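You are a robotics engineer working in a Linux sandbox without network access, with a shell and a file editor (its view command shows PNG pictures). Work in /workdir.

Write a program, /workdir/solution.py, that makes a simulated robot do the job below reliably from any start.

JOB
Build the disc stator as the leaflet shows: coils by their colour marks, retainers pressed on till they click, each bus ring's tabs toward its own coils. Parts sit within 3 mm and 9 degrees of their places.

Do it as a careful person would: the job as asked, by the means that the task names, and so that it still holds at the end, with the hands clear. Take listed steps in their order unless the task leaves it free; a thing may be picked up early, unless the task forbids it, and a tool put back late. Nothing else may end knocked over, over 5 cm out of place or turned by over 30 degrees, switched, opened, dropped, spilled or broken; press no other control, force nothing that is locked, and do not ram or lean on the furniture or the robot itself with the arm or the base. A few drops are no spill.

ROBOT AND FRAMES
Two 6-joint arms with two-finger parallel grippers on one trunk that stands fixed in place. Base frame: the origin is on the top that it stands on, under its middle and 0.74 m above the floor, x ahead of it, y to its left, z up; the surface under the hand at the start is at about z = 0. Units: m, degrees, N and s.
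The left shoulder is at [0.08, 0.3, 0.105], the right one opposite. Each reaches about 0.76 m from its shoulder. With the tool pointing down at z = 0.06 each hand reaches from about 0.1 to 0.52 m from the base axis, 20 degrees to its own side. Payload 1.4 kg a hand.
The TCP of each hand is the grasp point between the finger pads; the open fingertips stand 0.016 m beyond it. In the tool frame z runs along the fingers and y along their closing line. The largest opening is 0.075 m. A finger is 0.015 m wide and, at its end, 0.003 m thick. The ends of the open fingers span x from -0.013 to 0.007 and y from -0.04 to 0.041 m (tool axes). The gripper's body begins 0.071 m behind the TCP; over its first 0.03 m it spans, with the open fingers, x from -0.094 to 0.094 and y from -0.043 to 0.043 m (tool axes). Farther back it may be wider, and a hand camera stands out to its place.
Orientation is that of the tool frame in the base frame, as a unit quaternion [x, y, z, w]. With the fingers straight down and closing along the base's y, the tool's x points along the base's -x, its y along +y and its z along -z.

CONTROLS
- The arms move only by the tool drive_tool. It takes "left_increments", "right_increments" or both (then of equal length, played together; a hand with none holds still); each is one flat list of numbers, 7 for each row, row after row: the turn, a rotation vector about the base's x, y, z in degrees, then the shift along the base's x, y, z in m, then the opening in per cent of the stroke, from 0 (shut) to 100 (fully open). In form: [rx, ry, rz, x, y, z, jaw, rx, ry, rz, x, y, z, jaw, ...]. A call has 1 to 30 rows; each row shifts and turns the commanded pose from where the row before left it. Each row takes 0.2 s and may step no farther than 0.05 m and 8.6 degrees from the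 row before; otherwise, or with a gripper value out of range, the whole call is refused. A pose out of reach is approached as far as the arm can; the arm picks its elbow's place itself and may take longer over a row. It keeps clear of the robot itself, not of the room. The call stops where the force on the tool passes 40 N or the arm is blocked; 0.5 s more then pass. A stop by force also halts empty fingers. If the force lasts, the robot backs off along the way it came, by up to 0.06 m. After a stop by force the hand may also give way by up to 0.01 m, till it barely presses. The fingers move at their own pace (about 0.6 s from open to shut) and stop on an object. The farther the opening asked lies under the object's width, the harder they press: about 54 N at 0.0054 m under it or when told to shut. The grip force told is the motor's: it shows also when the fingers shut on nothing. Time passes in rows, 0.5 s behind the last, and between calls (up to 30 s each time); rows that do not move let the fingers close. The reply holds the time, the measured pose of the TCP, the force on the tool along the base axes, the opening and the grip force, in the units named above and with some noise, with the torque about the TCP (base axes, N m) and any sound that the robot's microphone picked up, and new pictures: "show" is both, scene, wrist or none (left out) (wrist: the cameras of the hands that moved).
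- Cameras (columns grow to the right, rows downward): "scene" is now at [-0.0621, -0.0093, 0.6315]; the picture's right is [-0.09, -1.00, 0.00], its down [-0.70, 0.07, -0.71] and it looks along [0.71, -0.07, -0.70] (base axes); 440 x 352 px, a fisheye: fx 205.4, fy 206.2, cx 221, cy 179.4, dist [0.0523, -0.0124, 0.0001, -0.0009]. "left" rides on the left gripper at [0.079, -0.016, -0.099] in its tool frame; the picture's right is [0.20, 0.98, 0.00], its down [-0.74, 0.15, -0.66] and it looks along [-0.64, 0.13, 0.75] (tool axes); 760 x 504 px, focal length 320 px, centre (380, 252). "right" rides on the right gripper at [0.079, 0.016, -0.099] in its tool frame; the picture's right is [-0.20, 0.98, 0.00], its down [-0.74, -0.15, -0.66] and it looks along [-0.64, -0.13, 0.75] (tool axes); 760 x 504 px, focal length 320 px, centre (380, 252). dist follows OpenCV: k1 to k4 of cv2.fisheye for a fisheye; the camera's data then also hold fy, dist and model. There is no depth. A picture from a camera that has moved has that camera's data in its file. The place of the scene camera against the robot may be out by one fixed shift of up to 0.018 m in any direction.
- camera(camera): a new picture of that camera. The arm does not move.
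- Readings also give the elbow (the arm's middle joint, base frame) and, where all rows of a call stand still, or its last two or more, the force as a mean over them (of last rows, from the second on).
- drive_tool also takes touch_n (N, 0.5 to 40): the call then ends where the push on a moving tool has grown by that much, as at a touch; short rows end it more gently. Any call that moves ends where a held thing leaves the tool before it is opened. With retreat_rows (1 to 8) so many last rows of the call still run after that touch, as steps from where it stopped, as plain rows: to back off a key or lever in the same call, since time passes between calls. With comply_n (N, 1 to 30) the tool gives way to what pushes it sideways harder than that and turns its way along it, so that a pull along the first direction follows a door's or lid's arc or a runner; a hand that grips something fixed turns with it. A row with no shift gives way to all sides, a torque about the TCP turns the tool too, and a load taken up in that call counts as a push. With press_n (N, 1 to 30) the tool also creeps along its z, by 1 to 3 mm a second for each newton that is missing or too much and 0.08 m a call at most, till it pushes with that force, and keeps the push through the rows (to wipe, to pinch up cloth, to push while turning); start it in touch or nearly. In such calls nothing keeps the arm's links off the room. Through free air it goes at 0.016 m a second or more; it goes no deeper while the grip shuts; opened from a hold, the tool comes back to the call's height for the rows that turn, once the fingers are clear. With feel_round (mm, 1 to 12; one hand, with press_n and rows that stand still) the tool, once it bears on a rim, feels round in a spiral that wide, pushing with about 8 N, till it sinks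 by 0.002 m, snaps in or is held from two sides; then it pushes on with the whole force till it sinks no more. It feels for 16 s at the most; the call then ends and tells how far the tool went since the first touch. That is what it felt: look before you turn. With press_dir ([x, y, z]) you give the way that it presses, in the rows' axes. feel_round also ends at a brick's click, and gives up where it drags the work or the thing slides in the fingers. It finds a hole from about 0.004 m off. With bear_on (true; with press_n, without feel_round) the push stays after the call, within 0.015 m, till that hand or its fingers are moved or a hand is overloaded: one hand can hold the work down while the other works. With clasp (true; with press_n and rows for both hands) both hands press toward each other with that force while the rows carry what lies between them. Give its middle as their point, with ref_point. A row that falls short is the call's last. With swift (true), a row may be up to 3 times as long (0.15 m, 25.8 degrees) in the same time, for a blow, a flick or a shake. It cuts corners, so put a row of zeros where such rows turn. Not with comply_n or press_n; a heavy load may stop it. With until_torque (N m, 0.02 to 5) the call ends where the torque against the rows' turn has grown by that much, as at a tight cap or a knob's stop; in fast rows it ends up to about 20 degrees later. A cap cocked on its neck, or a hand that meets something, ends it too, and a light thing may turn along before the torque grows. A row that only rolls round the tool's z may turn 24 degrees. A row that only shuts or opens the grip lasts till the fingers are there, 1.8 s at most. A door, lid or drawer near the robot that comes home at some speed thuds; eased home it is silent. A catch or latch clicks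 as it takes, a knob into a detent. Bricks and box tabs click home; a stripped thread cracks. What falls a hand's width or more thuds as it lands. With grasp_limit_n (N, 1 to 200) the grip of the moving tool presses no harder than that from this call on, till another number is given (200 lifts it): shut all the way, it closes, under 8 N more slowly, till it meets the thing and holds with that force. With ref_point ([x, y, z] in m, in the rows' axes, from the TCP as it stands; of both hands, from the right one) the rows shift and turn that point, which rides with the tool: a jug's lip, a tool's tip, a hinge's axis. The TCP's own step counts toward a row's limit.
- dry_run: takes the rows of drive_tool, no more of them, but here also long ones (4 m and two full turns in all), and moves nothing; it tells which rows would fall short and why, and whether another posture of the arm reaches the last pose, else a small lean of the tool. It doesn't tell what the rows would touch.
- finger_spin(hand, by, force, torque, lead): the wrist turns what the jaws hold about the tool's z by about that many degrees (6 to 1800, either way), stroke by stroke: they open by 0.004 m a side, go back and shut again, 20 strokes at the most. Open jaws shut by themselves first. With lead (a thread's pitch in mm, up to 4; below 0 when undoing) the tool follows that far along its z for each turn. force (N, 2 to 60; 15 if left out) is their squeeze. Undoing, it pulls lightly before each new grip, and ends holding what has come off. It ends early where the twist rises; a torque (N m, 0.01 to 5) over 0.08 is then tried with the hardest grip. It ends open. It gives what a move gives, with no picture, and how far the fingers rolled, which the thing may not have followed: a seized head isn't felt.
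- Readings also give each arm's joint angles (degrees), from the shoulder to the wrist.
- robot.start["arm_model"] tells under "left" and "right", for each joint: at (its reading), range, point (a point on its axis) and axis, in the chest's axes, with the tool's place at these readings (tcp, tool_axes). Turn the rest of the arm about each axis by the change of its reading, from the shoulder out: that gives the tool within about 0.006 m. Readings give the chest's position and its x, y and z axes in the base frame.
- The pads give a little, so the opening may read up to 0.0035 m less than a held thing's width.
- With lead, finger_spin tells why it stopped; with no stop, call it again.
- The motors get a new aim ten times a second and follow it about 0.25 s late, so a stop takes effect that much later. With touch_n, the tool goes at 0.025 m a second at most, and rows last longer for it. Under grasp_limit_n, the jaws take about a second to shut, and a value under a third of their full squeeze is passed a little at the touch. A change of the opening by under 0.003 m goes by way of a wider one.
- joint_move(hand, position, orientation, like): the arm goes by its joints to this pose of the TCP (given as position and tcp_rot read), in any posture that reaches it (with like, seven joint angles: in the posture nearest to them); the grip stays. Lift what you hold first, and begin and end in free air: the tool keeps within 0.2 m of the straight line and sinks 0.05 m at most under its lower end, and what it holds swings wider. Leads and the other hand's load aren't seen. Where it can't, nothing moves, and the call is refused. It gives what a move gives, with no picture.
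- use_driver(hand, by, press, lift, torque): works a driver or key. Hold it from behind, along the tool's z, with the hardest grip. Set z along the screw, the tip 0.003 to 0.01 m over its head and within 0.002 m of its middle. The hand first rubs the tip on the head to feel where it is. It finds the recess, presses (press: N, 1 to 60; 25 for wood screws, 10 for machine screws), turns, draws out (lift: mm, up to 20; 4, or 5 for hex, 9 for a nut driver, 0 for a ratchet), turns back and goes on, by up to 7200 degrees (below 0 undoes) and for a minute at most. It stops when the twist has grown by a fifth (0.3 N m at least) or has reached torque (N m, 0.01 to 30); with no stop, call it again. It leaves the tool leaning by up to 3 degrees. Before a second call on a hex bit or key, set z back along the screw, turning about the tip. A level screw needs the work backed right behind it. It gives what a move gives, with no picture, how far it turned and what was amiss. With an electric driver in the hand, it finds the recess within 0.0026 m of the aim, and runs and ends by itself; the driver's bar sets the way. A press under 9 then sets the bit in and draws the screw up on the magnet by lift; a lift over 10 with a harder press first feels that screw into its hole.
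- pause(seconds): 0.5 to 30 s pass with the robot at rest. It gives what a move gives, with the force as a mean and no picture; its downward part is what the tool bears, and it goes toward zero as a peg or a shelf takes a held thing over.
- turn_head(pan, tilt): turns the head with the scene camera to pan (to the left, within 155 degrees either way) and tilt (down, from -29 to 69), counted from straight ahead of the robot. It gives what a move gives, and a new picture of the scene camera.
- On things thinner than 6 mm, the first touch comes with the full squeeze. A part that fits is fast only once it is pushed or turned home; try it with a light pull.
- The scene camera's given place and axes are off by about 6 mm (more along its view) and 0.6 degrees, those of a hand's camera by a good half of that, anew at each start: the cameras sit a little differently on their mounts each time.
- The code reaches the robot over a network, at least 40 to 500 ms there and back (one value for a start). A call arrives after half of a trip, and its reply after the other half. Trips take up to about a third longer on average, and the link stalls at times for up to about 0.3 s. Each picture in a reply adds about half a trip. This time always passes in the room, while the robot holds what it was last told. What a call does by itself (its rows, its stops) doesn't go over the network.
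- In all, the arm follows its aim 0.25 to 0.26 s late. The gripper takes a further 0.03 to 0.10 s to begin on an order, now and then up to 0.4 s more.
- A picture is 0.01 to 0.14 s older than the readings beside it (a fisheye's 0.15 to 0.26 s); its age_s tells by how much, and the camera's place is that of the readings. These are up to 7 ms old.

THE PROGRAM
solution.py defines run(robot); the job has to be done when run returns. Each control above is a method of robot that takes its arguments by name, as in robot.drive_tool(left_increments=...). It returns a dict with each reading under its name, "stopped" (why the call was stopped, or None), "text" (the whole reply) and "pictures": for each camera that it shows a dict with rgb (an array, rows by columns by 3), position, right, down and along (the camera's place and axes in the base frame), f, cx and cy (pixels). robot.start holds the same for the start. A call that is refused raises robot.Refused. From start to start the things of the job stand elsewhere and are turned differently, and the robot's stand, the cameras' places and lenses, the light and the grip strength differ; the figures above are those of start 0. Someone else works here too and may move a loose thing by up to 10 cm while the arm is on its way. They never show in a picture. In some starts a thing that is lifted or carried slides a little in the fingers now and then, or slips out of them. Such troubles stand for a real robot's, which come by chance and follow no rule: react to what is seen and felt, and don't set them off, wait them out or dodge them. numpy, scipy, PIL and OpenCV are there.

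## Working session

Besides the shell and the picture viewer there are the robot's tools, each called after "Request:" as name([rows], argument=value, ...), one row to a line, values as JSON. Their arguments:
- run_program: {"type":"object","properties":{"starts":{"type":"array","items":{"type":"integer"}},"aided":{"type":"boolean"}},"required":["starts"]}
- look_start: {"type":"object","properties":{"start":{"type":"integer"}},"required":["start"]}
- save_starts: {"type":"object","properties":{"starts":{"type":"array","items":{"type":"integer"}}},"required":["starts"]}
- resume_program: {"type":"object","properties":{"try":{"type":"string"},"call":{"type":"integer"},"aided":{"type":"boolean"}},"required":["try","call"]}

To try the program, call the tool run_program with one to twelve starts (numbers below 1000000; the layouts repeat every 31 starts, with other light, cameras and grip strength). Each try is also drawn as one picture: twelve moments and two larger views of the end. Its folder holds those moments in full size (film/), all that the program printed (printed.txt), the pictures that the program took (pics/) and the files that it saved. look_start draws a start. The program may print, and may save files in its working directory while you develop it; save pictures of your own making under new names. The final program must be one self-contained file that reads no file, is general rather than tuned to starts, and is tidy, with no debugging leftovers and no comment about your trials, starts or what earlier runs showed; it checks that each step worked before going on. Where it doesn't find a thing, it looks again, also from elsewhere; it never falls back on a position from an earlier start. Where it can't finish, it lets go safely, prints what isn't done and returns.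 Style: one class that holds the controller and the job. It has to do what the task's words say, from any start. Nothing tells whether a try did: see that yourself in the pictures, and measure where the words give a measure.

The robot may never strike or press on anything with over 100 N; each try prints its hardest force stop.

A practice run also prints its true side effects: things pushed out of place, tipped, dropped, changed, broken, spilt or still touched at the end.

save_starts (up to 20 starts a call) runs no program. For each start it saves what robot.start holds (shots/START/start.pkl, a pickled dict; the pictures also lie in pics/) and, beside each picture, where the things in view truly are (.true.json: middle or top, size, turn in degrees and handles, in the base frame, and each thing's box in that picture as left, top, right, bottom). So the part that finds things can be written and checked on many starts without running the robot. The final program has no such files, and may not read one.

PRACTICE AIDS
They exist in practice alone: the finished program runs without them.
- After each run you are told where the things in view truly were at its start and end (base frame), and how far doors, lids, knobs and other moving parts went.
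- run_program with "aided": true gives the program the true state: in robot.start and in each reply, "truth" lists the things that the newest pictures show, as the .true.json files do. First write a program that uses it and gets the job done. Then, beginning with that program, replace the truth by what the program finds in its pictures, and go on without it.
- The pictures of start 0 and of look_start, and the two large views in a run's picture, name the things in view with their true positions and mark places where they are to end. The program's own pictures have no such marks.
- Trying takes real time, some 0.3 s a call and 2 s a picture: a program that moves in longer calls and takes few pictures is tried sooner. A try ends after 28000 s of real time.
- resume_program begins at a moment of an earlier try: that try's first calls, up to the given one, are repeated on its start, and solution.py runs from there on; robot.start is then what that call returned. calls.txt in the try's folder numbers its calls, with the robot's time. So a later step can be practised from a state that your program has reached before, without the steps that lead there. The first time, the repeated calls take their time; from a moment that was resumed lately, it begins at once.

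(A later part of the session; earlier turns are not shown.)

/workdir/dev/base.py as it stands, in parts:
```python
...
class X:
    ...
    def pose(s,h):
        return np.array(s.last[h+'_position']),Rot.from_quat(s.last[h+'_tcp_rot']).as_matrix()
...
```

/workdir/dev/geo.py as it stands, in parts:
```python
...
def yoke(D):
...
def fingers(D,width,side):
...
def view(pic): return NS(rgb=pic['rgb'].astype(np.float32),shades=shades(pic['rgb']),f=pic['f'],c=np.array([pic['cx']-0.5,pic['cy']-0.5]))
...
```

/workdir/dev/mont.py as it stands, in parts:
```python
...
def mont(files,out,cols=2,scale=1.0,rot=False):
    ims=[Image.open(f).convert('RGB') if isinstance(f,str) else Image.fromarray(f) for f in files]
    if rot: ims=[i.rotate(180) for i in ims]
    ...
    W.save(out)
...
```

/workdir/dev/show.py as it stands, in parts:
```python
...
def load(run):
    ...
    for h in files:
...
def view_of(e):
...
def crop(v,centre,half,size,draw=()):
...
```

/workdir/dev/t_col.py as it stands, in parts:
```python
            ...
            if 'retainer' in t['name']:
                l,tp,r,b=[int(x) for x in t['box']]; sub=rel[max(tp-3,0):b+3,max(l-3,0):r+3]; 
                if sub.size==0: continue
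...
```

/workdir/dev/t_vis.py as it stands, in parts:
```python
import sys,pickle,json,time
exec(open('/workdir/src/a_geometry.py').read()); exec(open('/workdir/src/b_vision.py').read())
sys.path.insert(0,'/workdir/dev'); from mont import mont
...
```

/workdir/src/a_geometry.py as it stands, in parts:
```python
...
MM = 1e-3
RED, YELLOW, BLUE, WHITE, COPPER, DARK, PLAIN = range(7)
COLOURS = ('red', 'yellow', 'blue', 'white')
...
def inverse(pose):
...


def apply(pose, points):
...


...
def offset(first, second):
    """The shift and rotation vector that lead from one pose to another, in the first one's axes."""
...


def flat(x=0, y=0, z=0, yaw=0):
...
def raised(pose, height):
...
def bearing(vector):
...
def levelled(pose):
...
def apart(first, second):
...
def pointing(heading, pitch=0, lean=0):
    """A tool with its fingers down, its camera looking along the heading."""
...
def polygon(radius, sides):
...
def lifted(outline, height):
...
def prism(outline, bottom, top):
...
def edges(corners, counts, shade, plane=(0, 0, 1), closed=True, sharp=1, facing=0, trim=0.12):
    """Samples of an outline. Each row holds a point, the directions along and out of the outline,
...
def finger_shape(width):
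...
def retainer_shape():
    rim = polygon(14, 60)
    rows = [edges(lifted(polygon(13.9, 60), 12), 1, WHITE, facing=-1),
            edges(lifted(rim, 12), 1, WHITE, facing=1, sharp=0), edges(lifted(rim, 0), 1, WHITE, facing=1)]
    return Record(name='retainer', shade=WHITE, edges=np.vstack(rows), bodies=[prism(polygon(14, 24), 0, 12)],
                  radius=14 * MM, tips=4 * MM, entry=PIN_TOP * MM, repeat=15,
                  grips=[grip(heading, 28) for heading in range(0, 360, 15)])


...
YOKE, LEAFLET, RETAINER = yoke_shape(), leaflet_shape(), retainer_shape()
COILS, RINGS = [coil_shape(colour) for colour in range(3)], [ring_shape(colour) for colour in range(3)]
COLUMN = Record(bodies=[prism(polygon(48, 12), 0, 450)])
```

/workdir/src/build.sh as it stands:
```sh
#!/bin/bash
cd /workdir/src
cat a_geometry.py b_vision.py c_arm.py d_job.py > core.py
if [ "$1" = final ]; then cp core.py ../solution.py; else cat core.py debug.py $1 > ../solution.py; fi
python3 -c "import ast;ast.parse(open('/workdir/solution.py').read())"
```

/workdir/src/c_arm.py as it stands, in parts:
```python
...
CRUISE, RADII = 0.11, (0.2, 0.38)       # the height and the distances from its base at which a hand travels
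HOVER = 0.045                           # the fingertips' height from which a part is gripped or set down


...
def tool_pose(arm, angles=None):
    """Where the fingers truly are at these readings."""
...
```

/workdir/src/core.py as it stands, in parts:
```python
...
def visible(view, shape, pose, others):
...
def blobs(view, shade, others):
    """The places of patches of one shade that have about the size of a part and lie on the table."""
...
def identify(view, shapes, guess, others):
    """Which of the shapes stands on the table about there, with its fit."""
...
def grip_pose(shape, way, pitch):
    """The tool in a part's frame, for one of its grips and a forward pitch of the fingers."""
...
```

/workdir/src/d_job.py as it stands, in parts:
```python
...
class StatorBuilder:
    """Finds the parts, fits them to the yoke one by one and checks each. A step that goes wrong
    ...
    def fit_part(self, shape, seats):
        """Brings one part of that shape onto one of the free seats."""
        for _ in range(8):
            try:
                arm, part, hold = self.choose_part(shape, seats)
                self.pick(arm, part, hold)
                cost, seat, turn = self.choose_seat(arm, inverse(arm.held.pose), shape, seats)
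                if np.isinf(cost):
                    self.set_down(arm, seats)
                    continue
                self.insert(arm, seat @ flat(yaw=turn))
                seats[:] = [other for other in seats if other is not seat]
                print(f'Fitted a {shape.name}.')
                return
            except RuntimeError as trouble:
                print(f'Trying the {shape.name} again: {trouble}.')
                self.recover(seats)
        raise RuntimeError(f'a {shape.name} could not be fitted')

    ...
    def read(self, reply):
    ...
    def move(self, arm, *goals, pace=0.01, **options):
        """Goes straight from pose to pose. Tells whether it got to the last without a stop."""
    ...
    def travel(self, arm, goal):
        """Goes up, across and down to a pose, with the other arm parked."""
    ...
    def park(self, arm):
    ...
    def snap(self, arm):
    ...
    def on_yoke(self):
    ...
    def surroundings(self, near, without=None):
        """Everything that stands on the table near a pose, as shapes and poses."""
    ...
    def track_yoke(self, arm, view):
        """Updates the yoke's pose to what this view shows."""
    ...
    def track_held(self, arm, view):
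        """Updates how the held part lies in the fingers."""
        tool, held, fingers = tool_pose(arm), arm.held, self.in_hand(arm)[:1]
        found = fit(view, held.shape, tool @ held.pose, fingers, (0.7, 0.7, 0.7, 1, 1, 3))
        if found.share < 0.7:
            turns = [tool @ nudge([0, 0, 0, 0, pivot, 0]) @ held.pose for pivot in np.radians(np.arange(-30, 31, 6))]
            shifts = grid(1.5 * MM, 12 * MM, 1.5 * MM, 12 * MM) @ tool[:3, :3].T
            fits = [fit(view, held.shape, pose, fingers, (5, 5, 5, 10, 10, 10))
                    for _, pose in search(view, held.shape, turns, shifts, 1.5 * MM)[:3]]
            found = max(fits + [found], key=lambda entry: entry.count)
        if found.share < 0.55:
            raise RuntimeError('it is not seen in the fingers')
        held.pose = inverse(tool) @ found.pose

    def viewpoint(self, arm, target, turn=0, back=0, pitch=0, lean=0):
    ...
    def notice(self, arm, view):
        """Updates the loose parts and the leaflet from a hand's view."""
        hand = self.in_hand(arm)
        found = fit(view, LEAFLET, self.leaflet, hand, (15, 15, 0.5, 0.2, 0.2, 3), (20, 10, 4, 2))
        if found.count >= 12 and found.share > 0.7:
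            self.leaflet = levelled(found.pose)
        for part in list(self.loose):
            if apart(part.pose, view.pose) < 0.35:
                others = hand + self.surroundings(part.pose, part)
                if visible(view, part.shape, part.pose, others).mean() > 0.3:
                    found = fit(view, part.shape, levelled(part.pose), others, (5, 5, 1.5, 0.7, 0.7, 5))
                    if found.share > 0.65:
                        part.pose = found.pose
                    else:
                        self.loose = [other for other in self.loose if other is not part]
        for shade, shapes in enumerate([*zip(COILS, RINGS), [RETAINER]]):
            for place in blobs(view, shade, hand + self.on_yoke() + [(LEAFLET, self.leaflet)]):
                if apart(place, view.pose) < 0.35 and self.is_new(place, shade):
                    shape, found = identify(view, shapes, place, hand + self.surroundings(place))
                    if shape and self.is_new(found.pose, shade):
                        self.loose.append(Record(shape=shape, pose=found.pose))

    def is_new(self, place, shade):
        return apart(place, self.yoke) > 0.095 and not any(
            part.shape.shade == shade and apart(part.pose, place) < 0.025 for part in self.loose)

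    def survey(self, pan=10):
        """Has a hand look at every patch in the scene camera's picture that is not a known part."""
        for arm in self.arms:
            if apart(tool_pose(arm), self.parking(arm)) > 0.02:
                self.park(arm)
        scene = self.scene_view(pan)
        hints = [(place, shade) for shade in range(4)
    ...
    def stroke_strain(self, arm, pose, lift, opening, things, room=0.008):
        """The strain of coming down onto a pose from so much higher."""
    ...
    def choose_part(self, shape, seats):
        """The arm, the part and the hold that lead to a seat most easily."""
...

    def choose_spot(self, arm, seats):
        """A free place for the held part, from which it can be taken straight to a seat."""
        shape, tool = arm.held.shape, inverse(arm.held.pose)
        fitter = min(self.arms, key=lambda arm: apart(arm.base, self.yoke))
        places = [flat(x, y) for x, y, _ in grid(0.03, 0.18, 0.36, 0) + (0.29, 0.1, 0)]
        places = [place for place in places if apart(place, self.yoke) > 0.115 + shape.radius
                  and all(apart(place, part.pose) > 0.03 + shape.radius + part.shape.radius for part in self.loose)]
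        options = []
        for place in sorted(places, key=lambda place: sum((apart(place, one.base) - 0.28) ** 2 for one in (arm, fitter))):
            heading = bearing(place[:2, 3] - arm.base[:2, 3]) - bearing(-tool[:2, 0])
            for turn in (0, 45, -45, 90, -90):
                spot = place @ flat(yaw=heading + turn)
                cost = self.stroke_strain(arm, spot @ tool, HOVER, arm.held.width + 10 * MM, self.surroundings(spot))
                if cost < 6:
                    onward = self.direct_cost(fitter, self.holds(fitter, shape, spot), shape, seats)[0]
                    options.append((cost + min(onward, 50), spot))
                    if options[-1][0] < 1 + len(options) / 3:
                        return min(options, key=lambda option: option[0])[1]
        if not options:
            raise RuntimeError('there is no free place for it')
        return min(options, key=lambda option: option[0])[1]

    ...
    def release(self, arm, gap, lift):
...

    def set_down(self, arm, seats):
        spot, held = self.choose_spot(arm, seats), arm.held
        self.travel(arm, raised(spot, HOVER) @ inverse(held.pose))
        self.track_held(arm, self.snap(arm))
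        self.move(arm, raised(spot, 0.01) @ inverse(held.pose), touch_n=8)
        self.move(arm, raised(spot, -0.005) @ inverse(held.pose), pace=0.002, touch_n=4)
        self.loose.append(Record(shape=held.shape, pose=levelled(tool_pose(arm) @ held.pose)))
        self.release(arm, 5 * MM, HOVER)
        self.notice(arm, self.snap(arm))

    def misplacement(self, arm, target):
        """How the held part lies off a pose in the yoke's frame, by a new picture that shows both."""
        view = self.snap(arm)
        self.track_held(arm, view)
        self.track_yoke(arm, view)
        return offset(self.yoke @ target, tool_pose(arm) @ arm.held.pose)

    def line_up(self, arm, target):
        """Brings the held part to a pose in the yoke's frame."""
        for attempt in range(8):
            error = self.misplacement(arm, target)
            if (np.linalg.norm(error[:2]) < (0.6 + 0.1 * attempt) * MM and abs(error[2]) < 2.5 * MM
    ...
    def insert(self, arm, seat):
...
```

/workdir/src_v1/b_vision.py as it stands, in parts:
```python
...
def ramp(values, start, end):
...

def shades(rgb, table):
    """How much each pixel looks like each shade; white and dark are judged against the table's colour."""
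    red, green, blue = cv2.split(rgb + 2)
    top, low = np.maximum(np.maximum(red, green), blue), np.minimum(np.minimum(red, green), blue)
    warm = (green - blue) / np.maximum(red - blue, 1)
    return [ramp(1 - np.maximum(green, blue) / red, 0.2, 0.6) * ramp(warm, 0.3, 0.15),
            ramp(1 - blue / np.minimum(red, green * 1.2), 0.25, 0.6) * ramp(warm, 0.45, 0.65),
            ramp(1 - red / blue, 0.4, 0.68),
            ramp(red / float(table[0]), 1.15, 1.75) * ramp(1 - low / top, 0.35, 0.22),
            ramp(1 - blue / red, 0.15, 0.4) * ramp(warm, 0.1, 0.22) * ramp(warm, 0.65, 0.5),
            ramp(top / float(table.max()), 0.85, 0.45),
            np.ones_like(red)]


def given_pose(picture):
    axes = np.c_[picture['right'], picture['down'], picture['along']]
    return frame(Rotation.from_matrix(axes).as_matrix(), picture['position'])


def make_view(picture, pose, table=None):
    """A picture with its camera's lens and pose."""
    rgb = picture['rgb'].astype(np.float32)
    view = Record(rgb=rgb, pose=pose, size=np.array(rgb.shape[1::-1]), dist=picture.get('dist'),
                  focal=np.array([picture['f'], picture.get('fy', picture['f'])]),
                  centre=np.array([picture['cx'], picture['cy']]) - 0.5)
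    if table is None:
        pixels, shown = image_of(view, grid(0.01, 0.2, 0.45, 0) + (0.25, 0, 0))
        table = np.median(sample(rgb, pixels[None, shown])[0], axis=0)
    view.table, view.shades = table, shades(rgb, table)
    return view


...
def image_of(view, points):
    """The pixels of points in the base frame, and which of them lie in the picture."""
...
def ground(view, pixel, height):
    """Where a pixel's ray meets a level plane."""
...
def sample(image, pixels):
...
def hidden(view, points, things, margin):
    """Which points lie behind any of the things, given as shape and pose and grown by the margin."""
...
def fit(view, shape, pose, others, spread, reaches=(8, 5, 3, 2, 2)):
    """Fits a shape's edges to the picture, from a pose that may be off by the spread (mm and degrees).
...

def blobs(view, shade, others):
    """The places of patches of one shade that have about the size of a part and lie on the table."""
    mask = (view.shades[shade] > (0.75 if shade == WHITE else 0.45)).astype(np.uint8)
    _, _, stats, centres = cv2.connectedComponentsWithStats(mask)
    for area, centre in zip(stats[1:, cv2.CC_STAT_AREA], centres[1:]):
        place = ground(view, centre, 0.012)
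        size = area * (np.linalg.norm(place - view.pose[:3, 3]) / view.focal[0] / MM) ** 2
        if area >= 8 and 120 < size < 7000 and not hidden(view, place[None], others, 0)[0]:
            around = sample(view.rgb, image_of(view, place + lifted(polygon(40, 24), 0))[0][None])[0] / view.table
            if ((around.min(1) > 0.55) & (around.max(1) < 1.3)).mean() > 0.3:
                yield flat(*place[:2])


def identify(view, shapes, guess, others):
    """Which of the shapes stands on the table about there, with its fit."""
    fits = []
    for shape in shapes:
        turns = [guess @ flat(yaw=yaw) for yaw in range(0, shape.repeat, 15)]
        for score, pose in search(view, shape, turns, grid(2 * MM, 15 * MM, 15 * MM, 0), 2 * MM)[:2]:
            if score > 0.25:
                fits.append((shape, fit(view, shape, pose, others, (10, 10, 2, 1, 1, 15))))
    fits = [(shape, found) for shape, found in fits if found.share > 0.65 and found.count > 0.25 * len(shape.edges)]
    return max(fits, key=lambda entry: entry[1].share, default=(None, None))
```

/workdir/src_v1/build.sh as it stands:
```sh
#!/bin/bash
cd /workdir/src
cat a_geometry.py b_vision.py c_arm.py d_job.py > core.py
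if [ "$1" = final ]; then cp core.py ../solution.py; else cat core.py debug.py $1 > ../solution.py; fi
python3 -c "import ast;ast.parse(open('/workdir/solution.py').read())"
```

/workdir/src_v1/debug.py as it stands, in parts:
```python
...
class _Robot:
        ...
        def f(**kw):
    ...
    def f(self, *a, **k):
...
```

```bash
cd /workdir; head -c 700 shots/0/pics/000_right.true.json; sed -i "s/l,tp,r,b=\[int(x) for x in t\['box'\]\]/u=image_of(v,np.array([t['centre']]))[0][0]; k=1+int(0.04*v.focal[0]\/np.linalg.norm(t['centre']-v.pose[:3,3])); l,tp,r,b=int(u[0])-k,int(u[1])-k,int(u[0])+k,int(u[1])+k/" dev/t_col.py;  python3 dev/t_col.py
```

```text
{"time_s": 0.0, "things": [{"name": "red coil", "centre": [0.279, 0.255, 0.016], "size": [0.033, 0.057, 0.031], "yaw": -112.0, "tilt": 0, "foot_top_z": [0.0, 0.031]}, {"name": "blue coil", "centre": [0.295, 0.453, 0.016], "size": [0.033, 0.057, 0.031], "yaw": -147.0, "tilt": 0, "foot_top_z": [0.0, 0.031]}, {"name": "blue coil", "centre": [0.404, 0.217, 0.016], "size": [0.033, 0.057, 0.031], "yaw": -14.0, "tilt": 0, "foot_top_z": [0.0, 0.031]}, {"name": "red coil", "centre": [0.487, 0.355, 0.016], "size": [0.033, 0.057, 0.031], "yaw": -97.0, "tilt": 0, "foot_top_z": [0.0, 0.031]}, {"name": "yellow coil", "centre": [0.399, 0.371, 0.016], "size": [0.033, 0.057, 0.031], "yaw": -2.0, "tilt": 0, "0  l w 0.20-1.60 b 2.0 around -0.01 | r w 0.15-0.24 b 2.3 around 0.00 | s w 0.17-0.18 b 2.2 around -0.02 |
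1  l w 0.24-1.40 b 1.9 around 0.01 | r w 0.21-0.22 b 2.3 around -0.02 | s w 0.21-0.22 b 2.2 around -0.02 |
2  l w 0.20-0.20 b 2.1 around -0.02 | r w 0.19-0.72 b 2.1 around -0.03 | s w 0.17-0.19 b 2.4 around -0.02 |
3  l w 0.10-0.18 b 2.0 around -0.04 | r w 0.19-0.20 b 2.3 around -0.02 | s w 0.17-0.18 b 2.3 around -0.03 |
4  l w 0.20-0.22 b 2.3 around -0.03 | r w 0.23-0.23 b 2.4 around -0.01 | s w 0.19-0.20 b 2.3 around -0.02 |
5  l w 0.21-0.22 b 2.4 around 0.00 | r w 0.11-0.17 b 2.5 around 0.01 | s w 0.16-0.18 b 2.3 around -0.02 |
6  l w 0.20-0.20 b 1.8 around -0.02 | r w 0.20-0.20 b 2.0 around 0.00 | s w 0.17-0.31 b 2.2 around -0.02 |
7  l w 0.07-0.15 b 2.1 around -0.05 | s w 0.19-0.21 b 2.4 around -0.01 |
8  l w 0.20-0.20 b 2.5 around -0.02 | r w 0.11-0.22 b 2.0 around -0.00 | s w 0.18-0.20 b 2.3 around -0.02 |
9  l w 0.10-0.19 b 1.7 around -0.01 | r w 0.19-0.20 b 2.4 around 0.01 | s w 0.15-0.17 b 2.3 around -0.02 |
10  l w 0.19-0.20 b 2.1 around -0.02 | r w 0.23-0.23 b 2.2 around 0.00 | s w 0.19-0.20 b 2.2 around -0.01 |
11  l w 0.20-0.20 b 2.0 around -0.01 | r w 0.23-0.23 b 2.4 around -0.00 | s w 0.18-0.19 b 2.2 around -0.03 |
12  l w 0.14-1.07 b 1.9 around -0.02 | r w 0.22-0.24 b 2.0 around -0.01 | s w 0.21-0.22 b 2.2 around -0.02 |
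13  l w 0.12-0.20 b 2.4 around -0.03 | s w 0.19-0.20 b 2.3 around -0.00 |
14  l w 0.08-0.18 b 1.4 around -0.02 | r w 0.21-0.22 b 2.4 around -0.00 | s w 0.17-0.18 b 2.3 around -0.01 |
15  l w 0.05-1.29 b 2.0 around -0.08 | r w 0.15-0.16 b 2.3 around -0.09 | s w 0.14-0.15 b 2.1 around -0.04 |
16  l w 0.12-0.19 b 1.9 around -0.01 | s w 0.20-0.21 b 2.5 around -0.00 |
17  l w 0.22-0.22 b 2.0 around -0.00 | r w 0.24-0.24 b 2.1 around 0.01 | s w 0.22-0.23 b 2.3 around -0.01 |
18  l w 0.23-0.23 b 2.0 around 0.00 | r w 0.19-0.20 b 2.5 around -0.04 | s w 0.20-0.20 b 2.3 around -0.02 |
19  l w 0.18-1.39 b 1.8 around -0.02 | r w 0.17-0.19 b 2.4 around -0.04 | s w 0.17-0.18 b 2.3 around -0.03 |
20  l w 0.18-0.19 b 2.0 around -0.02 | r w 0.11-0.11 b 1.7 around -0.02 | s w 0.20-0.20 b 2.5 around -0.01 |
21  l w 0.15-0.21 b 1.7 around 0.02 | r w 0.20-0.20 b 2.6 around -0.03 | s w 0.13-0.17 b 2.3 around -0.03 |
22  l w 0.18-1.28 b 2.0 around -0.02 | r w 0.20-0.21 b 2.4 around -0.02 | s w 0.18-0.20 b 2.2 around -0.01 |
23  l w 0.12-0.22 b 1.5 around -0.01 | r w 0.24-0.24 b 2.4 around -0.01 | s w 0.21-0.23 b 2.3 around -0.02 |
24  l w 0.13-0.19 b 1.8 around -0.02 | r w 0.17-0.17 b 2.0 around -0.05 | s w 0.15-0.19 b 2.3 around -0.01 |
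25  l w 0.09-0.20 b 2.3 around -0.02 | r w 0.21-0.26 b 1.7 around -0.01 | s w 0.19-0.19 b 2.3 around -0.02 |
26  l w 0.20-1.47 b 2.0 around -0.01 | r w 0.11-0.16 b 2.3 around -0.05 | s w 0.15-0.18 b 2.3 around -0.02 |
27  l w 0.17-1.44 b 2.2 around -0.04 | r w 0.12-0.22 b 2.0 around -0.00 | s w 0.17-0.19 b 2.4 around -0.02 |
28  l w 0.14-1.76 b 1.7 around 0.00 | r w 0.23-0.23 b 2.3 around -0.00 | s w 0.18-0.19 b 2.3 around -0.02 |
29  l w 0.21-0.21 b 2.0 around 0.00 | r w 0.19-0.19 b 2.2 around -0.00 | s w 0.18-0.19 b 2.4 around -0.02 |
30  l w 0.20-1.70 b 1.8 around -0.01 | r w 0.17-0.19 b 2.6 around -0.04 | s w 0.20-0.20 b 2.4 around -0.02 |
```

```bash
cd /workdir/src; python3 - <<'EOF'
p='b_vision.py'; s=open(p).read()
a=s.index("def shades("); b=s.index("def given_pose")
s=s[:a]+'''def shades(rgb, table):
    """How much each pixel looks like each shade. The greys are judged against the bluish table."""
    red, green, blue = cv2.split(rgb + 2)
    top, low = np.maximum(np.maximum(red, green), blue), np.minimum(np.minimum(red, green), blue)
    hue = (green - blue) / np.maximum(red - blue, 1)
    light, warmth = green / float(table[1]), cv2.blur(np.log(red / blue * float(table[2] / table[0])), (2, 2))
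    ivory = np.maximum(ramp(light, 1.5, 2), ramp(warmth, 0.06, 0.16) * ramp(light, 0.35, 0.55))
    return [ramp(1 - np.maximum(green, blue) / red, 0.2, 0.6) * ramp(hue, 0.3, 0.15),
            ramp(1 - blue / np.minimum(red, green * 1.2), 0.25, 0.6) * ramp(hue, 0.45, 0.65),
            ramp(1 - red / blue, 0.4, 0.68),
            ivory * ramp(1 - low / top, 0.4, 0.28),
            ramp(1 - blue / red, 0.15, 0.4) * ramp(hue, 0.1, 0.22) * ramp(hue, 0.65, 0.5),
            ramp(top / float(table.max()), 0.85, 0.45),
            ramp(np.abs(warmth), 0.13, 0.08) * ramp(light, 1.7, 1.4) * ramp(light, 0.3, 0.45),
            np.ones_like(red)]


'''+s[b:]
s=s.replace("cv2.blur(np.log(red / blue * float(table[2] / table[0])), (2, 2))","np.log(red / blue * float(table[2] / table[0]))")
s=s.replace('''        table = np.median(sample(rgb, pixels[None, shown])[0], axis=0)
''','''        colours = sample(rgb, pixels[None, shown])[0] + 2
        bluest = np.argsort(colours[:, 0] / colours[:, 2])[len(colours) // 10:len(colours) // 2]
        table = np.median(colours[bluest], axis=0)
''')
s=s.replace('''            around = sample(view.rgb, image_of(view, place + lifted(polygon(40, 24), 0))[0][None])[0] / view.table
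            if ((around.min(1) > 0.55) & (around.max(1) < 1.3)).mean() > 0.3:
''','''            around = image_of(view, place + lifted(polygon(42, 24), 0))[0]
            if sample(view.shades[TABLE], around[None]).mean() > 0.35:
''')
open(p,'w').write(s)
p='a_geometry.py'; s=open(p).read()
s=s.replace("RED, YELLOW, BLUE, WHITE, COPPER, DARK, PLAIN = range(7)","RED, YELLOW, BLUE, WHITE, COPPER, DARK, TABLE, PLAIN = range(8)")
s=s.replace('''    rows = [edges(lifted(polygon(13.9, 60), 12), 1, WHITE, facing=-1),
            edges(lifted(rim, 12), 1, WHITE, facing=1, sharp=0), edges(lifted(rim, 0), 1, WHITE, facing=1)]''','''    rows = [edges(lifted(polygon(13.9, 60), 12), 1, WHITE, facing=-1, sharp=0.65),
            edges(lifted(rim, 0), 1, WHITE, facing=1, sharp=0.65)]''')
s=s.replace("    rim = polygon(14, 60)\n    rows = [edges(lifted(polygon(13.9, 60), 12)","    rim = polygon(14, 72)\n    rows = [edges(lifted(polygon(13.9, 72), 12)")
open(p,'w').write(s)
EOF
./build.sh; cd ..; python3 dev/t_col.py | cut -c1-130 | awk 'NR%3==1'; cat > dev/t_ret.py <<'EOF'
import sys; sys.path.insert(0,'/workdir/dev')
from show import *
L=load('012_start6'); out=[]
nom=inverse(grip_pose(RETAINER,RETAINER.grips[0],0))
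print(nom[:3,3]*1e3)
for n in (74,77,79,81,91,99,101,103):
    e=L[n]; v=view_of(e); F=[(finger_shape(e['width']),e['tool'])]
    p=e['tool']@nom
    for k in range(3): f=fit(v,RETAINER,p,F,(2,2,2,.5,.5,3)); p=f.pose
    o=offset(e['tool']@nom,p); print(n,'%.2f'%f.share,f.count,o[:3]*1e3,np.degrees(o[3:]))
    out.append(crop(v,apply(e['tool'],np.array([0,0,0.02])),55,400,[(RETAINER,p,(0,255,0),F)]))
mont(out,'/workdir/view/a.png',4)
EOF
python3 dev/t_ret.py
```

```text
0  l w 0.21-1.61 b 2.0 around -0.00 | r w 0.16-0.25 b 2.3 around 0.02 | s w 0.19-0.20 b 2.2 around -0.01 |
3  l w 0.13-0.21 b 1.9 around -0.01 | r w 0.23-0.24 b 2.4 around 0.02 | s w 0.19-0.20 b 2.2 around -0.01 |
6  l w 0.21-0.21 b 1.8 around -0.01 | r w 0.21-0.21 b 2.0 around 0.01 | s w 0.18-0.33 b 2.2 around -0.00 |
9  l w 0.11-0.20 b 1.5 around 0.00 | r w 0.21-0.22 b 2.6 around 0.03 | s w 0.17-0.19 b 2.2 around -0.00 |
12  l w 0.15-1.08 b 1.8 around -0.00 | r w 0.24-0.26 b 2.0 around 0.00 | s w 0.23-0.24 b 2.1 around -0.00 |
15  l w 0.12-1.36 b 2.0 around -0.01 | r w 0.23-0.24 b 2.4 around -0.00 | s w 0.18-0.18 b 2.0 around -0.00 |
18  l w 0.23-0.23 b 2.0 around 0.00 | r w 0.22-0.24 b 2.4 around 0.00 | s w 0.22-0.23 b 2.3 around 0.00 |
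21  l w 0.14-0.20 b 1.7 around 0.01 | r w 0.23-0.23 b 2.7 around 0.01 | s w 0.16-0.20 b 2.3 around 0.00 |
24  l w 0.14-0.20 b 1.7 around -0.01 | r w 0.22-0.22 b 2.0 around 0.00 | s w 0.17-0.21 b 2.2 around 0.00 |
27  l w 0.21-1.51 b 2.1 around -0.00 | r w 0.13-0.23 b 2.1 around 0.01 | s w 0.18-0.21 b 2.3 around -0.00 |
30  l w 0.20-1.70 b 1.8 around -0.00 | r w 0.22-0.23 b 2.7 around 0.01 | s w 0.21-0.22 b 2.3 around -0.00 |
[-1.5  0.  20. ]
74 0.97 66 [ 0.96  1.66 -3.94] [-0.1  0.2 -0. ]
77 0.92 44 [ 1.52  0.44 -4.09] [-0.01  0.15  0.  ]
79 0.88 42 [ 1.37  0.37 -4.22] [ 0.02  0.1  -0.  ]
81 0.96 46 [ 1.42  0.48 -3.87] [ 0.    0.16 -0.  ]
91 0.99 67 [ 1.6   0.29 -3.96] [-0.03  0.24 -0.  ]
99 0.96 47 [ 0.45  0.29 -3.37] [-0.02  0.16  0.  ]
101 1.00 49 [ 0.48  0.49 -3.36] [0.01 0.15 0.  ]
103 0.96 47 [ 0.71  0.52 -3.86] [-0.03  0.16  0.  ]
```

View /workdir/view/a.png

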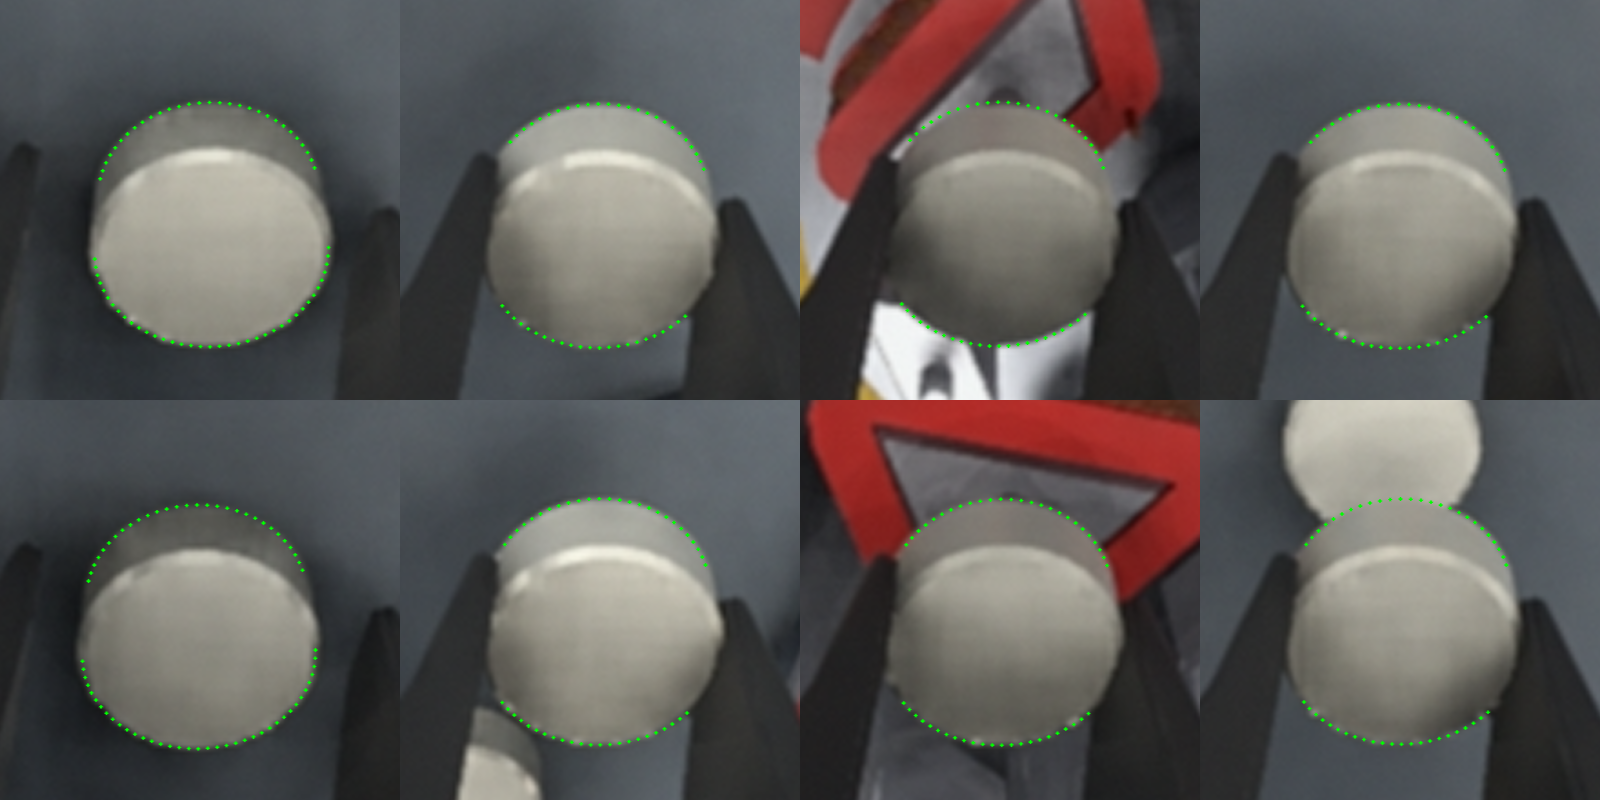

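```bash
cd /workdir/src; python3 - <<'EOF'
p='a_geometry.py'; s=open(p).read()
s=s.replace("COLUMN = Record(","LUMP = Record(name='unknown thing', shade=None, radius=30 * MM, bodies=[prism(polygon(30, 12), 0, 35)],\n              edges=edges(lifted(polygon(30, 12), 35), 1, PLAIN))\nCOLUMN = Record(")
open(p,'w').write(s)
p='d_job.py'; s=open(p).read()
a=s.index("        for part in list(self.loose):\n"); b=s.index("    def is_new(")
s=s[:a]+'''        for part in list(self.loose):
            others = hand + self.surroundings(part.pose, part)
            if apart(part.pose, view.pose) < 0.35 and visible(view, part.shape, part.pose, others).mean() > 0.4:
                found = fit(view, part.shape, levelled(part.pose), others, (5, 5, 1.5, 0.7, 0.7, 5))
                part.pose = found.pose
                if found.share < 0.65 or part.shape is LUMP:
                    self.forget(part)
        lumps = []
        for shade, shapes in enumerate([*zip(COILS, RINGS), [RETAINER]]):
            for place in blobs(view, shade, hand + self.on_yoke() + [(LEAFLET, self.leaflet)]):
                if apart(place, view.pose) < 0.35 and self.is_new(place, shade):
                    others = [thing for thing in hand + self.surroundings(place) if thing[0] is not LUMP]
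                    shape, found = identify(view, shapes, place, others)
                    if not shape:
                        lumps.append(place)
                    elif self.is_new(found.pose, shade):
                        self.loose = [part for part in self.loose if part.shape is not LUMP or apart(part.pose, place) > 0.05]
                        self.loose.append(Record(shape=shape, pose=found.pose))
        for place in lumps:
            if all(apart(place, part.pose) > 0.04 for part in self.loose):
                self.loose.append(Record(shape=LUMP, pose=place))

    def forget(self, part):
        self.loose = [other for other in self.loose if other is not part]

'''+s[b:]
s=s.replace("        self.loose = [other for other in self.loose if other is not part]\n        if abs(arm.width","        self.forget(part)\n        if abs(arm.width")
s=s.replace('''        if found.share < 0.55:
            raise RuntimeError('it is not seen in the fingers')
        held.pose = inverse(tool) @ found.pose
''','''        if found.share > 0.55:
            held.pose = inverse(tool) @ found.pose
        return found.share > 0.55
''')
s=s.replace('''"""Updates how the held part lies in the fingers."""''','''"""Updates how the held part lies in the fingers. Tells whether it was made out."""''')
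s=s.replace('''        self.track_held(arm, view)
        self.track_yoke(arm, view)
        return offset(''','''        if not self.track_held(arm, view):
            raise RuntimeError('it is not seen in the fingers')
        self.track_yoke(arm, view)
        return offset(''')
a=s.index("    def set_down("); b=s.index("    def misplacement(")
s=s[:a]+'''    def set_down(self, arm, seats):
        """Puts the held part on a bare piece of the table."""
        held = arm.held
        for _ in range(6):
            spot = self.choose_spot(arm, seats)
            self.travel(arm, raised(spot, CARRY) @ inverse(held.pose))
            view = self.snap(arm)
            self.track_held(arm, view)
            self.notice(arm, view)
            if self.is_bare(spot, held.shape):
                if self.move(arm, raised(spot, 0.01) @ inverse(held.pose), touch_n=8):
                    self.move(arm, raised(spot, -0.008) @ inverse(held.pose), pace=0.002, touch_n=4)
                    break
                self.loose.append(Record(shape=LUMP, pose=spot))
        else:
            raise RuntimeError('no bare place is found for it')
        self.loose.append(Record(shape=held.shape, pose=levelled(tool_pose(arm) @ held.pose)))
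        self.release(arm, 5 * MM, HOVER)
        self.notice(arm, self.snap(arm))

'''+s[b:]
s=s.replace('''        places = [place for place in places if apart(place, self.yoke) > 0.115 + shape.radius
                  and all(apart(place, part.pose) > 0.03 + shape.radius + part.shape.radius for part in self.loose)]
''','''        places = [place for place in places if self.is_bare(place, shape, 0.03)]
''')
s=s.replace("cost = self.stroke_strain(arm, spot @ tool, HOVER, arm.held.width","cost = self.stroke_strain(arm, spot @ tool, CARRY, arm.held.width")
s=s.replace('''    def choose_spot(self''','''    def is_bare(self, place, shape, margin=0.02):
        return apart(place, self.yoke) > 0.09 + shape.radius + margin and all(
            apart(place, part.pose) > part.shape.radius + shape.radius + margin for part in self.loose)

    def choose_spot(self''')
s=s.replace('''        for _ in range(8):
            try:
                arm, part, hold = self.choose_part(shape, seats)
''','''        for _ in range(8):
            arm, part, hold = self.choose_part(shape, seats)
            try:
''')
open(p,'w').write(s)
p='c_arm.py'; s=open(p).read()
s=s.replace("HOVER = 0.045                           # the fingertips' height from which a part is gripped or set down","HOVER = 0.045                           # the fingertips' height from which a part is gripped\nCARRY = 0.07                            # a part's height over the place where it is to be set down")
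open(p,'w').write(s)
EOF
cat > exp_a.py <<'EOF'

_init = StatorBuilder.__init__
def _init2(self, robot):
    _init(self, robot)
    self.steps = [self.steps[0], (RETAINER, self.steps[3][1][::3])] + self.steps[4:]
StatorBuilder.__init__ = _init2
_build = StatorBuilder.build
def _build2(self):
    _build(self)
    arm = self.arms[0]; arm.opening = 0
    h = bearing(self.yoke[:2, 3] - arm.base[:2, 3])
    p = flat(*self.yoke[:2, 3], 0.02, h) @ flat(-0.11) @ pointing(0)
    self.travel(arm, p); self.move(arm, flat(*(0.03 * np.array([np.cos(np.radians(h)), np.sin(np.radians(h))]))) @ p, pace=0.003, touch_n=15)
    self.park(arm)
StatorBuilder.build = _build2
EOF
./build.sh exp_a.py
```

```text
(no output)
```

Request:
run_program(starts=[6,21])

```text
start 6: the program crashed; ended at 116 s after 60 calls; force stops 0; side effects: none; picture: runs/013_start6/film.png
truly, at the start (base frame, m): red coil middle [0.289, 0.229, 0.016], turned -42.0 degrees; yellow coil middle [0.194, 0.348, 0.016], turned 104.0 degrees; blue coil middle [0.347, 0.316, 0.016], turned -142.0 degrees; red coil middle [0.529, 0.35, 0.016], turned 92.0 degrees; yellow coil middle [0.366, 0.42, 0.016], turned -141.0 degrees; red bus ring middle [0.319, -0.209, 0.004], turned -126.0 degrees; yellow bus ring middle [0.251, -0.352, 0.004], turned 6.0 degrees; blue bus ring middle [0.096, -0.084, 0.004], turned -155.0 degrees; coil retainer middle [0.134, 0.004, 0.006], turned -104.0 degrees; coil retainer middle [0.171, -0.101, 0.006], turned -173.0 degrees; coil retainer middle [0.244, -0.047, 0.006], turned -72.0 degrees; coil retainer middle [0.306, -0.135, 0.006], turned -62.0 degrees; coil retainer middle [0.398, 0.031, 0.006], turned -67.0 degrees; coil retainer middle [0.306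, -0.058, 0.006], turned 57.0 degrees; stator yoke middle [0.27, 0.08, 0.034], turned -90.0 degrees; leaflet middle [0.592, 0.008, 0.133], turned -93.0 degrees
truly, at the end (base frame, m): red coil middle [0.289, 0.229, 0.016], turned -42.0 degrees; yellow coil middle [0.194, 0.348, 0.016], turned 104.0 degrees; blue coil middle [0.288, 0.429, 0.016], turned -143.0 degrees; blue coil middle [0.347, 0.316, 0.016], turned -142.0 degrees; red coil middle [0.529, 0.35, 0.016], turned 92.0 degrees; yellow coil middle [0.366, 0.42, 0.016], turned -141.0 degrees; red bus ring middle [0.319, -0.209, 0.004], turned -126.0 degrees; yellow bus ring middle [0.251, -0.352, 0.004], turned 6.0 degrees; blue bus ring middle [0.096, -0.084, 0.004], turned -155.0 degrees; coil retainer middle [0.134, 0.004, 0.006], turned -104.0 degrees; coil retainer middle [0.171, -0.101, 0.006], turned -173.0 degrees; coil retainer middle [0.244, -0.047, 0.006], turned -72.0 degrees; coil retainer middle [0.306, -0.135, 0.006], turned -62.0 degrees; coil retainer middle [0.398, 0.031, 0.006], turned -67.0 degrees; coil retainer middle [0.306, -0.058, 0.006], turned 57.0 degrees; stator yoke middle [0.27, 0.08, 0.034], turned -90.0 degrees
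  0.62  1.12 -0.43  4.32] [ 2.09  0.07  0.01 -0.01 -0.01  0.09] [265.4  80.3   0.   90.3   0. ]
adjust right 2 share 1.00 251 rms 0.40 [-0.24 -0.3   0.61  1.09 -0.44  4.73] [ 2.67 -0.38  0.65 -0.01  0.1   0.11] [265.2  80.4   0.   89.9   0. ]
adjust right 3 share 0.98 295 rms 0.44 [-0.26 -0.3   0.96  1.31 -0.41  4.91] [-0.5   0.09 -0.39 -0.03 -0.43  0.09] [265.4  80.9   0.   89.8   0. ]
adjust right 4 share 0.98 322 rms 0.45 [-0.27 -0.25  1.21  1.05 -0.45  4.99] [-0.21  0.06 -1.8  -0.01 -0.43  0.09] [265.2  80.6   0.   89.7   0. ]
adjust right 5 share 0.98 238 rms 0.61 [-0.24  0.01  0.93  0.92 -0.37  5.01] [-0.09  0.23 -1.98  0.03 -0.3   0.08] [265.9  82.1   0.   89.7   0. ]
survey
  #30 look [ 83.9 736.6   0.    0.    0. ]
  #32 look [293.7 635.7   0.    0.    0. ]
  #34 look [410.5 598.1   0.    0.    0. ]
  #36 look [210.7 473.3   0.    0.    0. ]
  #38 look [183.3 456.2   0.    0.    0. ]
  #40 look [354.4 428.8   0.    0.    0. ]
  #42 look [528.2 363.2   0.    0.    0. ]
  #44 look [184.7 358.9   0.    0.    0. ]
  #46 look [178.8 352.4   0.    0.    0. ]
  #48 look [ 15.6 351.1   0.    0.    0. ]
  #48 look [321.6 323.9   0.    0.    0. ]
  #50 look [ 86.8 304.3   0.    0.    0. ]
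  #50 look [326.3 297.9   0.    0.    0. ]
  #52 look [ 41.3 233.8   0.    0.    0. ]
  #52 look [282.1 229.7   0.    0.    0. ]
  #54 look [-8.3 37.   0.   0.   0. ]
  #55 {} F [0.3, -1.1, 0.2] z 0.1105 w 0.0752 left hand out of reach, approached as far as the arm can: row 12 (row 12: the arm would meet the robot's body; short by 0.008 m and 2.0 degrees)
Stopped: the arm was held up on its way.
Not fitted: 2 x red coil, 2 x retainer, 1 x red bus ring, 1 x yellow bus ring, 1 x blue bus ring
#59 {'touch_n': 15} F [-5.9, 6.7, 8.2] z 0.0222 w 0.0 
cpu 8 real 193
Traceback (most recent call last):
  File "solution.py", line 1178, in run
    try: StatorBuilder(_Robot(robot)).build()
         ~~~~~~~~~~~~~~~~~~~~~~~~~~~~~~~~~~^^
  File "solution.py", line 1194, in _build2
    self.park(arm)
    ~~~~~~~~~^^^^^
  File "solution.py", line 702, in park
    self.cross(arm, self.parking(arm))
    ~~~~~~~~~~^^^^^^^^^^^^^^^^^^^^^^^^
  File "solution.py", line 695, in cross
    raise RuntimeError('the arm was held up on its way')
RuntimeError: the arm was held up on its way

start 21: the program crashed; ended at 129 s after 66 calls; force stops 0; side effects: none; picture: runs/013_start21/film.png
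truly, at the start (base frame, m): red coil middle [0.263, 0.229, 0.016], turned -78.0 degrees; blue coil middle [0.318, 0.416, 0.016], turned 84.0 degrees; blue coil middle [0.418, 0.237, 0.016], turned -4.0 degrees; red coil middle [0.255, 0.323, 0.016], turned 69.0 degrees; yellow coil middle [0.482, 0.47, 0.016], turned 151.0 degrees; red bus ring middle [0.366, -0.223, 0.004], turned -178.0 degrees; yellow bus ring middle [0.235, -0.347, 0.004], turned -25.0 degrees; blue bus ring middle [0.272, -0.179, 0.004], turned 45.0 degrees; coil retainer middle [0.123, 0.052, 0.006], turned -98.0 degrees; coil retainer middle [0.291, -0.045, 0.006], turned -163.0 degrees; coil retainer middle [0.268, -0.098, 0.006], turned -162.0 degrees; coil retainer middle [0.364, -0.058, 0.006], turned -146.0 degrees; coil retainer middle [0.427, -0.045, 0.006], turned -53.0 degrees; coil retainer middle [0.433, -0.132, 0.006], turned -157.0 degrees; stator yoke middle [0.32, 0.08, 0.034], turned -90.0 degrees; leaflet middle [0.596, 0.032, 0.133], turned -96.0 degrees
truly, at the end (base frame, m): red coil middle [0.263, 0.229, 0.016], turned -78.0 degrees; yellow coil middle [0.232, 0.414, 0.016], turned -107.0 degrees; blue coil middle [0.318, 0.416, 0.016], turned 84.0 degrees; blue coil middle [0.418, 0.237, 0.016], turned -4.0 degrees; red coil middle [0.255, 0.323, 0.016], turned 69.0 degrees; yellow coil middle [0.482, 0.47, 0.016], turned 151.0 degrees; red bus ring middle [0.366, -0.223, 0.004], turned -178.0 degrees; yellow bus ring middle [0.235, -0.347, 0.004], turned -25.0 degrees; blue bus ring middle [0.272, -0.179, 0.004], turned 45.0 degrees; coil retainer middle [0.123, 0.052, 0.006], turned -98.0 degrees; coil retainer middle [0.291, -0.045, 0.006], turned -163.0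 degrees; coil retainer middle [0.268, -0.098, 0.006], turned -162.0 degrees; coil retainer middle [0.364, -0.058, 0.006], turned -146.0 degrees; coil retainer middle [0.427, -0.045, 0.006], turned -53.0 degrees; coil retainer middle [0.433, -0.132, 0.006], turned -157.0 degrees; stator yoke middle [0.32, 0.08, 0.034], turned -90.0 degrees
72  0.14  3.01  0.96 -0.9 ] [-3.62 -1.17 -1.92  0.    0.26  0.  ] [316.   79.6   0.   89.5   0. ]
adjust right 2 share 0.98 250 rms 0.51 [-0.89  0.26  0.76  2.81  0.77 -0.99] [-4.36 -1.03 -1.01  0.06  0.34 -0.01] [315.8  79.4   0.   89.4   0. ]
adjust right 3 share 0.98 288 rms 0.62 [-1.01  0.38  0.44  3.18  0.84 -0.98] [-1.51  0.47 -0.87  0.06  0.18 -0.05] [314.   77.    0.   89.4   0. ]
adjust right 4 share 0.98 330 rms 0.68 [-0.96  0.5   0.55  3.01  0.88 -0.72] [-1.2   0.77 -2.1   0.03  0.15 -0.05] [313.8  77.    0.   89.1   0. ]
adjust right 5 share 0.98 283 rms 0.67 [-0.9   0.57  0.52  2.93  1.03 -0.73] [-1.18  0.63 -2.44 -0.08  0.25 -0.04] [314.   77.2   0.   89.1   0. ]
survey
  #32 look [116.2 741.2   0.    0.    0. ]
  #34 look [483.7 636.9   0.    0.    0. ]
  #36 look [421.8 579.5   0.    0.    0. ]
  #38 look [485.3 478.3   0.    0.    0. ]
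  #40 look [326.6 431.8   0.    0.    0. ]
  #42 look [236.1 426.6   0.    0.    0. ]
  #44 look [230.8 416.3   0.    0.    0. ]
  #46 look [292.2 410.7   0.    0.    0. ]
  #48 look [ 31.2 359.2   0.    0.    0. ]
  #48 look [131.9 344.3   0.    0.    0. ]
  #51 look [254.9 329.    0.    0.    0. ]
  #54 look [ 53.1 236.4   0.    0.    0. ]
  #54 look [262.8 230.4   0.    0.    0. ]
  #56 look [397.7 230.3   0.    0.    0. ]
  #58 look [117.1  52.4   0.    0.    0. ]
  #60 look [-1.1 42.7  0.   0.   0. ]
  #61 {} F [-0.8, 1.1, -0.5] z 0.1112 w 0.0751 left hand out of reach, approached as far as the arm can: row 4 (row 4: the arm would meet the robot's body; short by 0.03 m and 6.0 degrees)
Stopped: the arm was held up on its way.
Not fitted: 2 x red coil, 2 x retainer, 1 x red bus ring, 1 x yellow bus ring, 1 x blue bus ring
#65 {'touch_n': 15} F [-3.0, 2.9, 7.8] z 0.0218 w 0.0 
cpu 8 real 212
Traceback (most recent call last):
  File "solution.py", line 1178, in run
    try: StatorBuilder(_Robot(robot)).build()
         ~~~~~~~~~~~~~~~~~~~~~~~~~~~~~~~~~~^^
  File "solution.py", line 1194, in _build2
    self.park(arm)
    ~~~~~~~~~^^^^^
  File "solution.py", line 702, in park
    self.cross(arm, self.parking(arm))
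    ~~~~~~~~~~^^^^^^^^^^^^^^^^^^^^^^^^
  File "solution.py", line 695, in cross
    raise RuntimeError('the arm was held up on its way')
RuntimeError: the arm was held up on its way
```

```bash
cd /workdir; python3 - <<'EOF'
p='src/b_vision.py'; s=open(p).read()
a=s.index("def blobs("); b=s.index("def identify(")
s=s[:a]+'''def blobs(view, shade, others):
    """The places of patches of one shade that have about the size of a part and lie on the table."""
    mask = view.shades[shade] > 0.5
    if shade == WHITE:
        mask &= view.rgb[..., 1] > 1.5 * view.table[1]
    _, _, stats, centres = cv2.connectedComponentsWithStats(mask.astype(np.uint8))
    for area, centre in zip(stats[1:, cv2.CC_STAT_AREA], centres[1:]):
        place = ground(view, centre, 0.012)
        size = area * (np.linalg.norm(place - view.pose[:3, 3]) / view.focal[0] / MM) ** 2
        if area >= 8 and 200 < size < 7000 and not hidden(view, place[None], others, 0)[0]:
            around = image_of(view, place + lifted(polygon(42, 24), 0))[0]
            if sample(view.shades[TABLE], around[None]).mean() > 0.35:
                yield flat(*place[:2])


'''+s[b:]
open(p,'w').write(s)
EOF
cd src; ./build.sh exp_a.py; cd ..; cat > dev/t_scene.py <<'EOF'
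import sys; sys.path.insert(0,'/workdir/dev')
from show import *
out=[]
for run in sys.argv[1:]:
    d=glob.glob(f'/workdir/runs/{run}*')[0]; f=sorted(glob.glob(d+'/pics/*_scene.json'))[2][:-5]
    j=json.load(open(f+'.json')); j['rgb']=np.array(Image.open(f+'.png').convert('RGB')); v=make_view(j,given_pose(j))
    im=cv2.resize(j['rgb'],None,fx=2,fy=2,interpolation=cv2.INTER_CUBIC)
    for k in range(4):
        for b in blobs(v,k,[]):
            cv2.circle(im,tuple((image_of(v,b[None,:3,3]+(0,0,0.012))[0][0]*2+.5).round().astype(int)),13,[(255,0,0),(255,255,0),(0,128,255),(255,255,255)][k],1)
    for c,r in(((0,0),30),((0.08,0.3),48),((0.08,-0.3),48)):
        for u in image_of(v,lifted(polygon(r,16),0)+(*c,0))[0]: cv2.circle(im,tuple((u*2+.5).round().astype(int)),1,(0,255,0),-1)
    out.append(im)
mont(out,'/workdir/view/a.png',2)
EOF
python3 dev/t_scene.py 013_start6 013_start21 012_start0 012_start6
```

```text
(no output)
```

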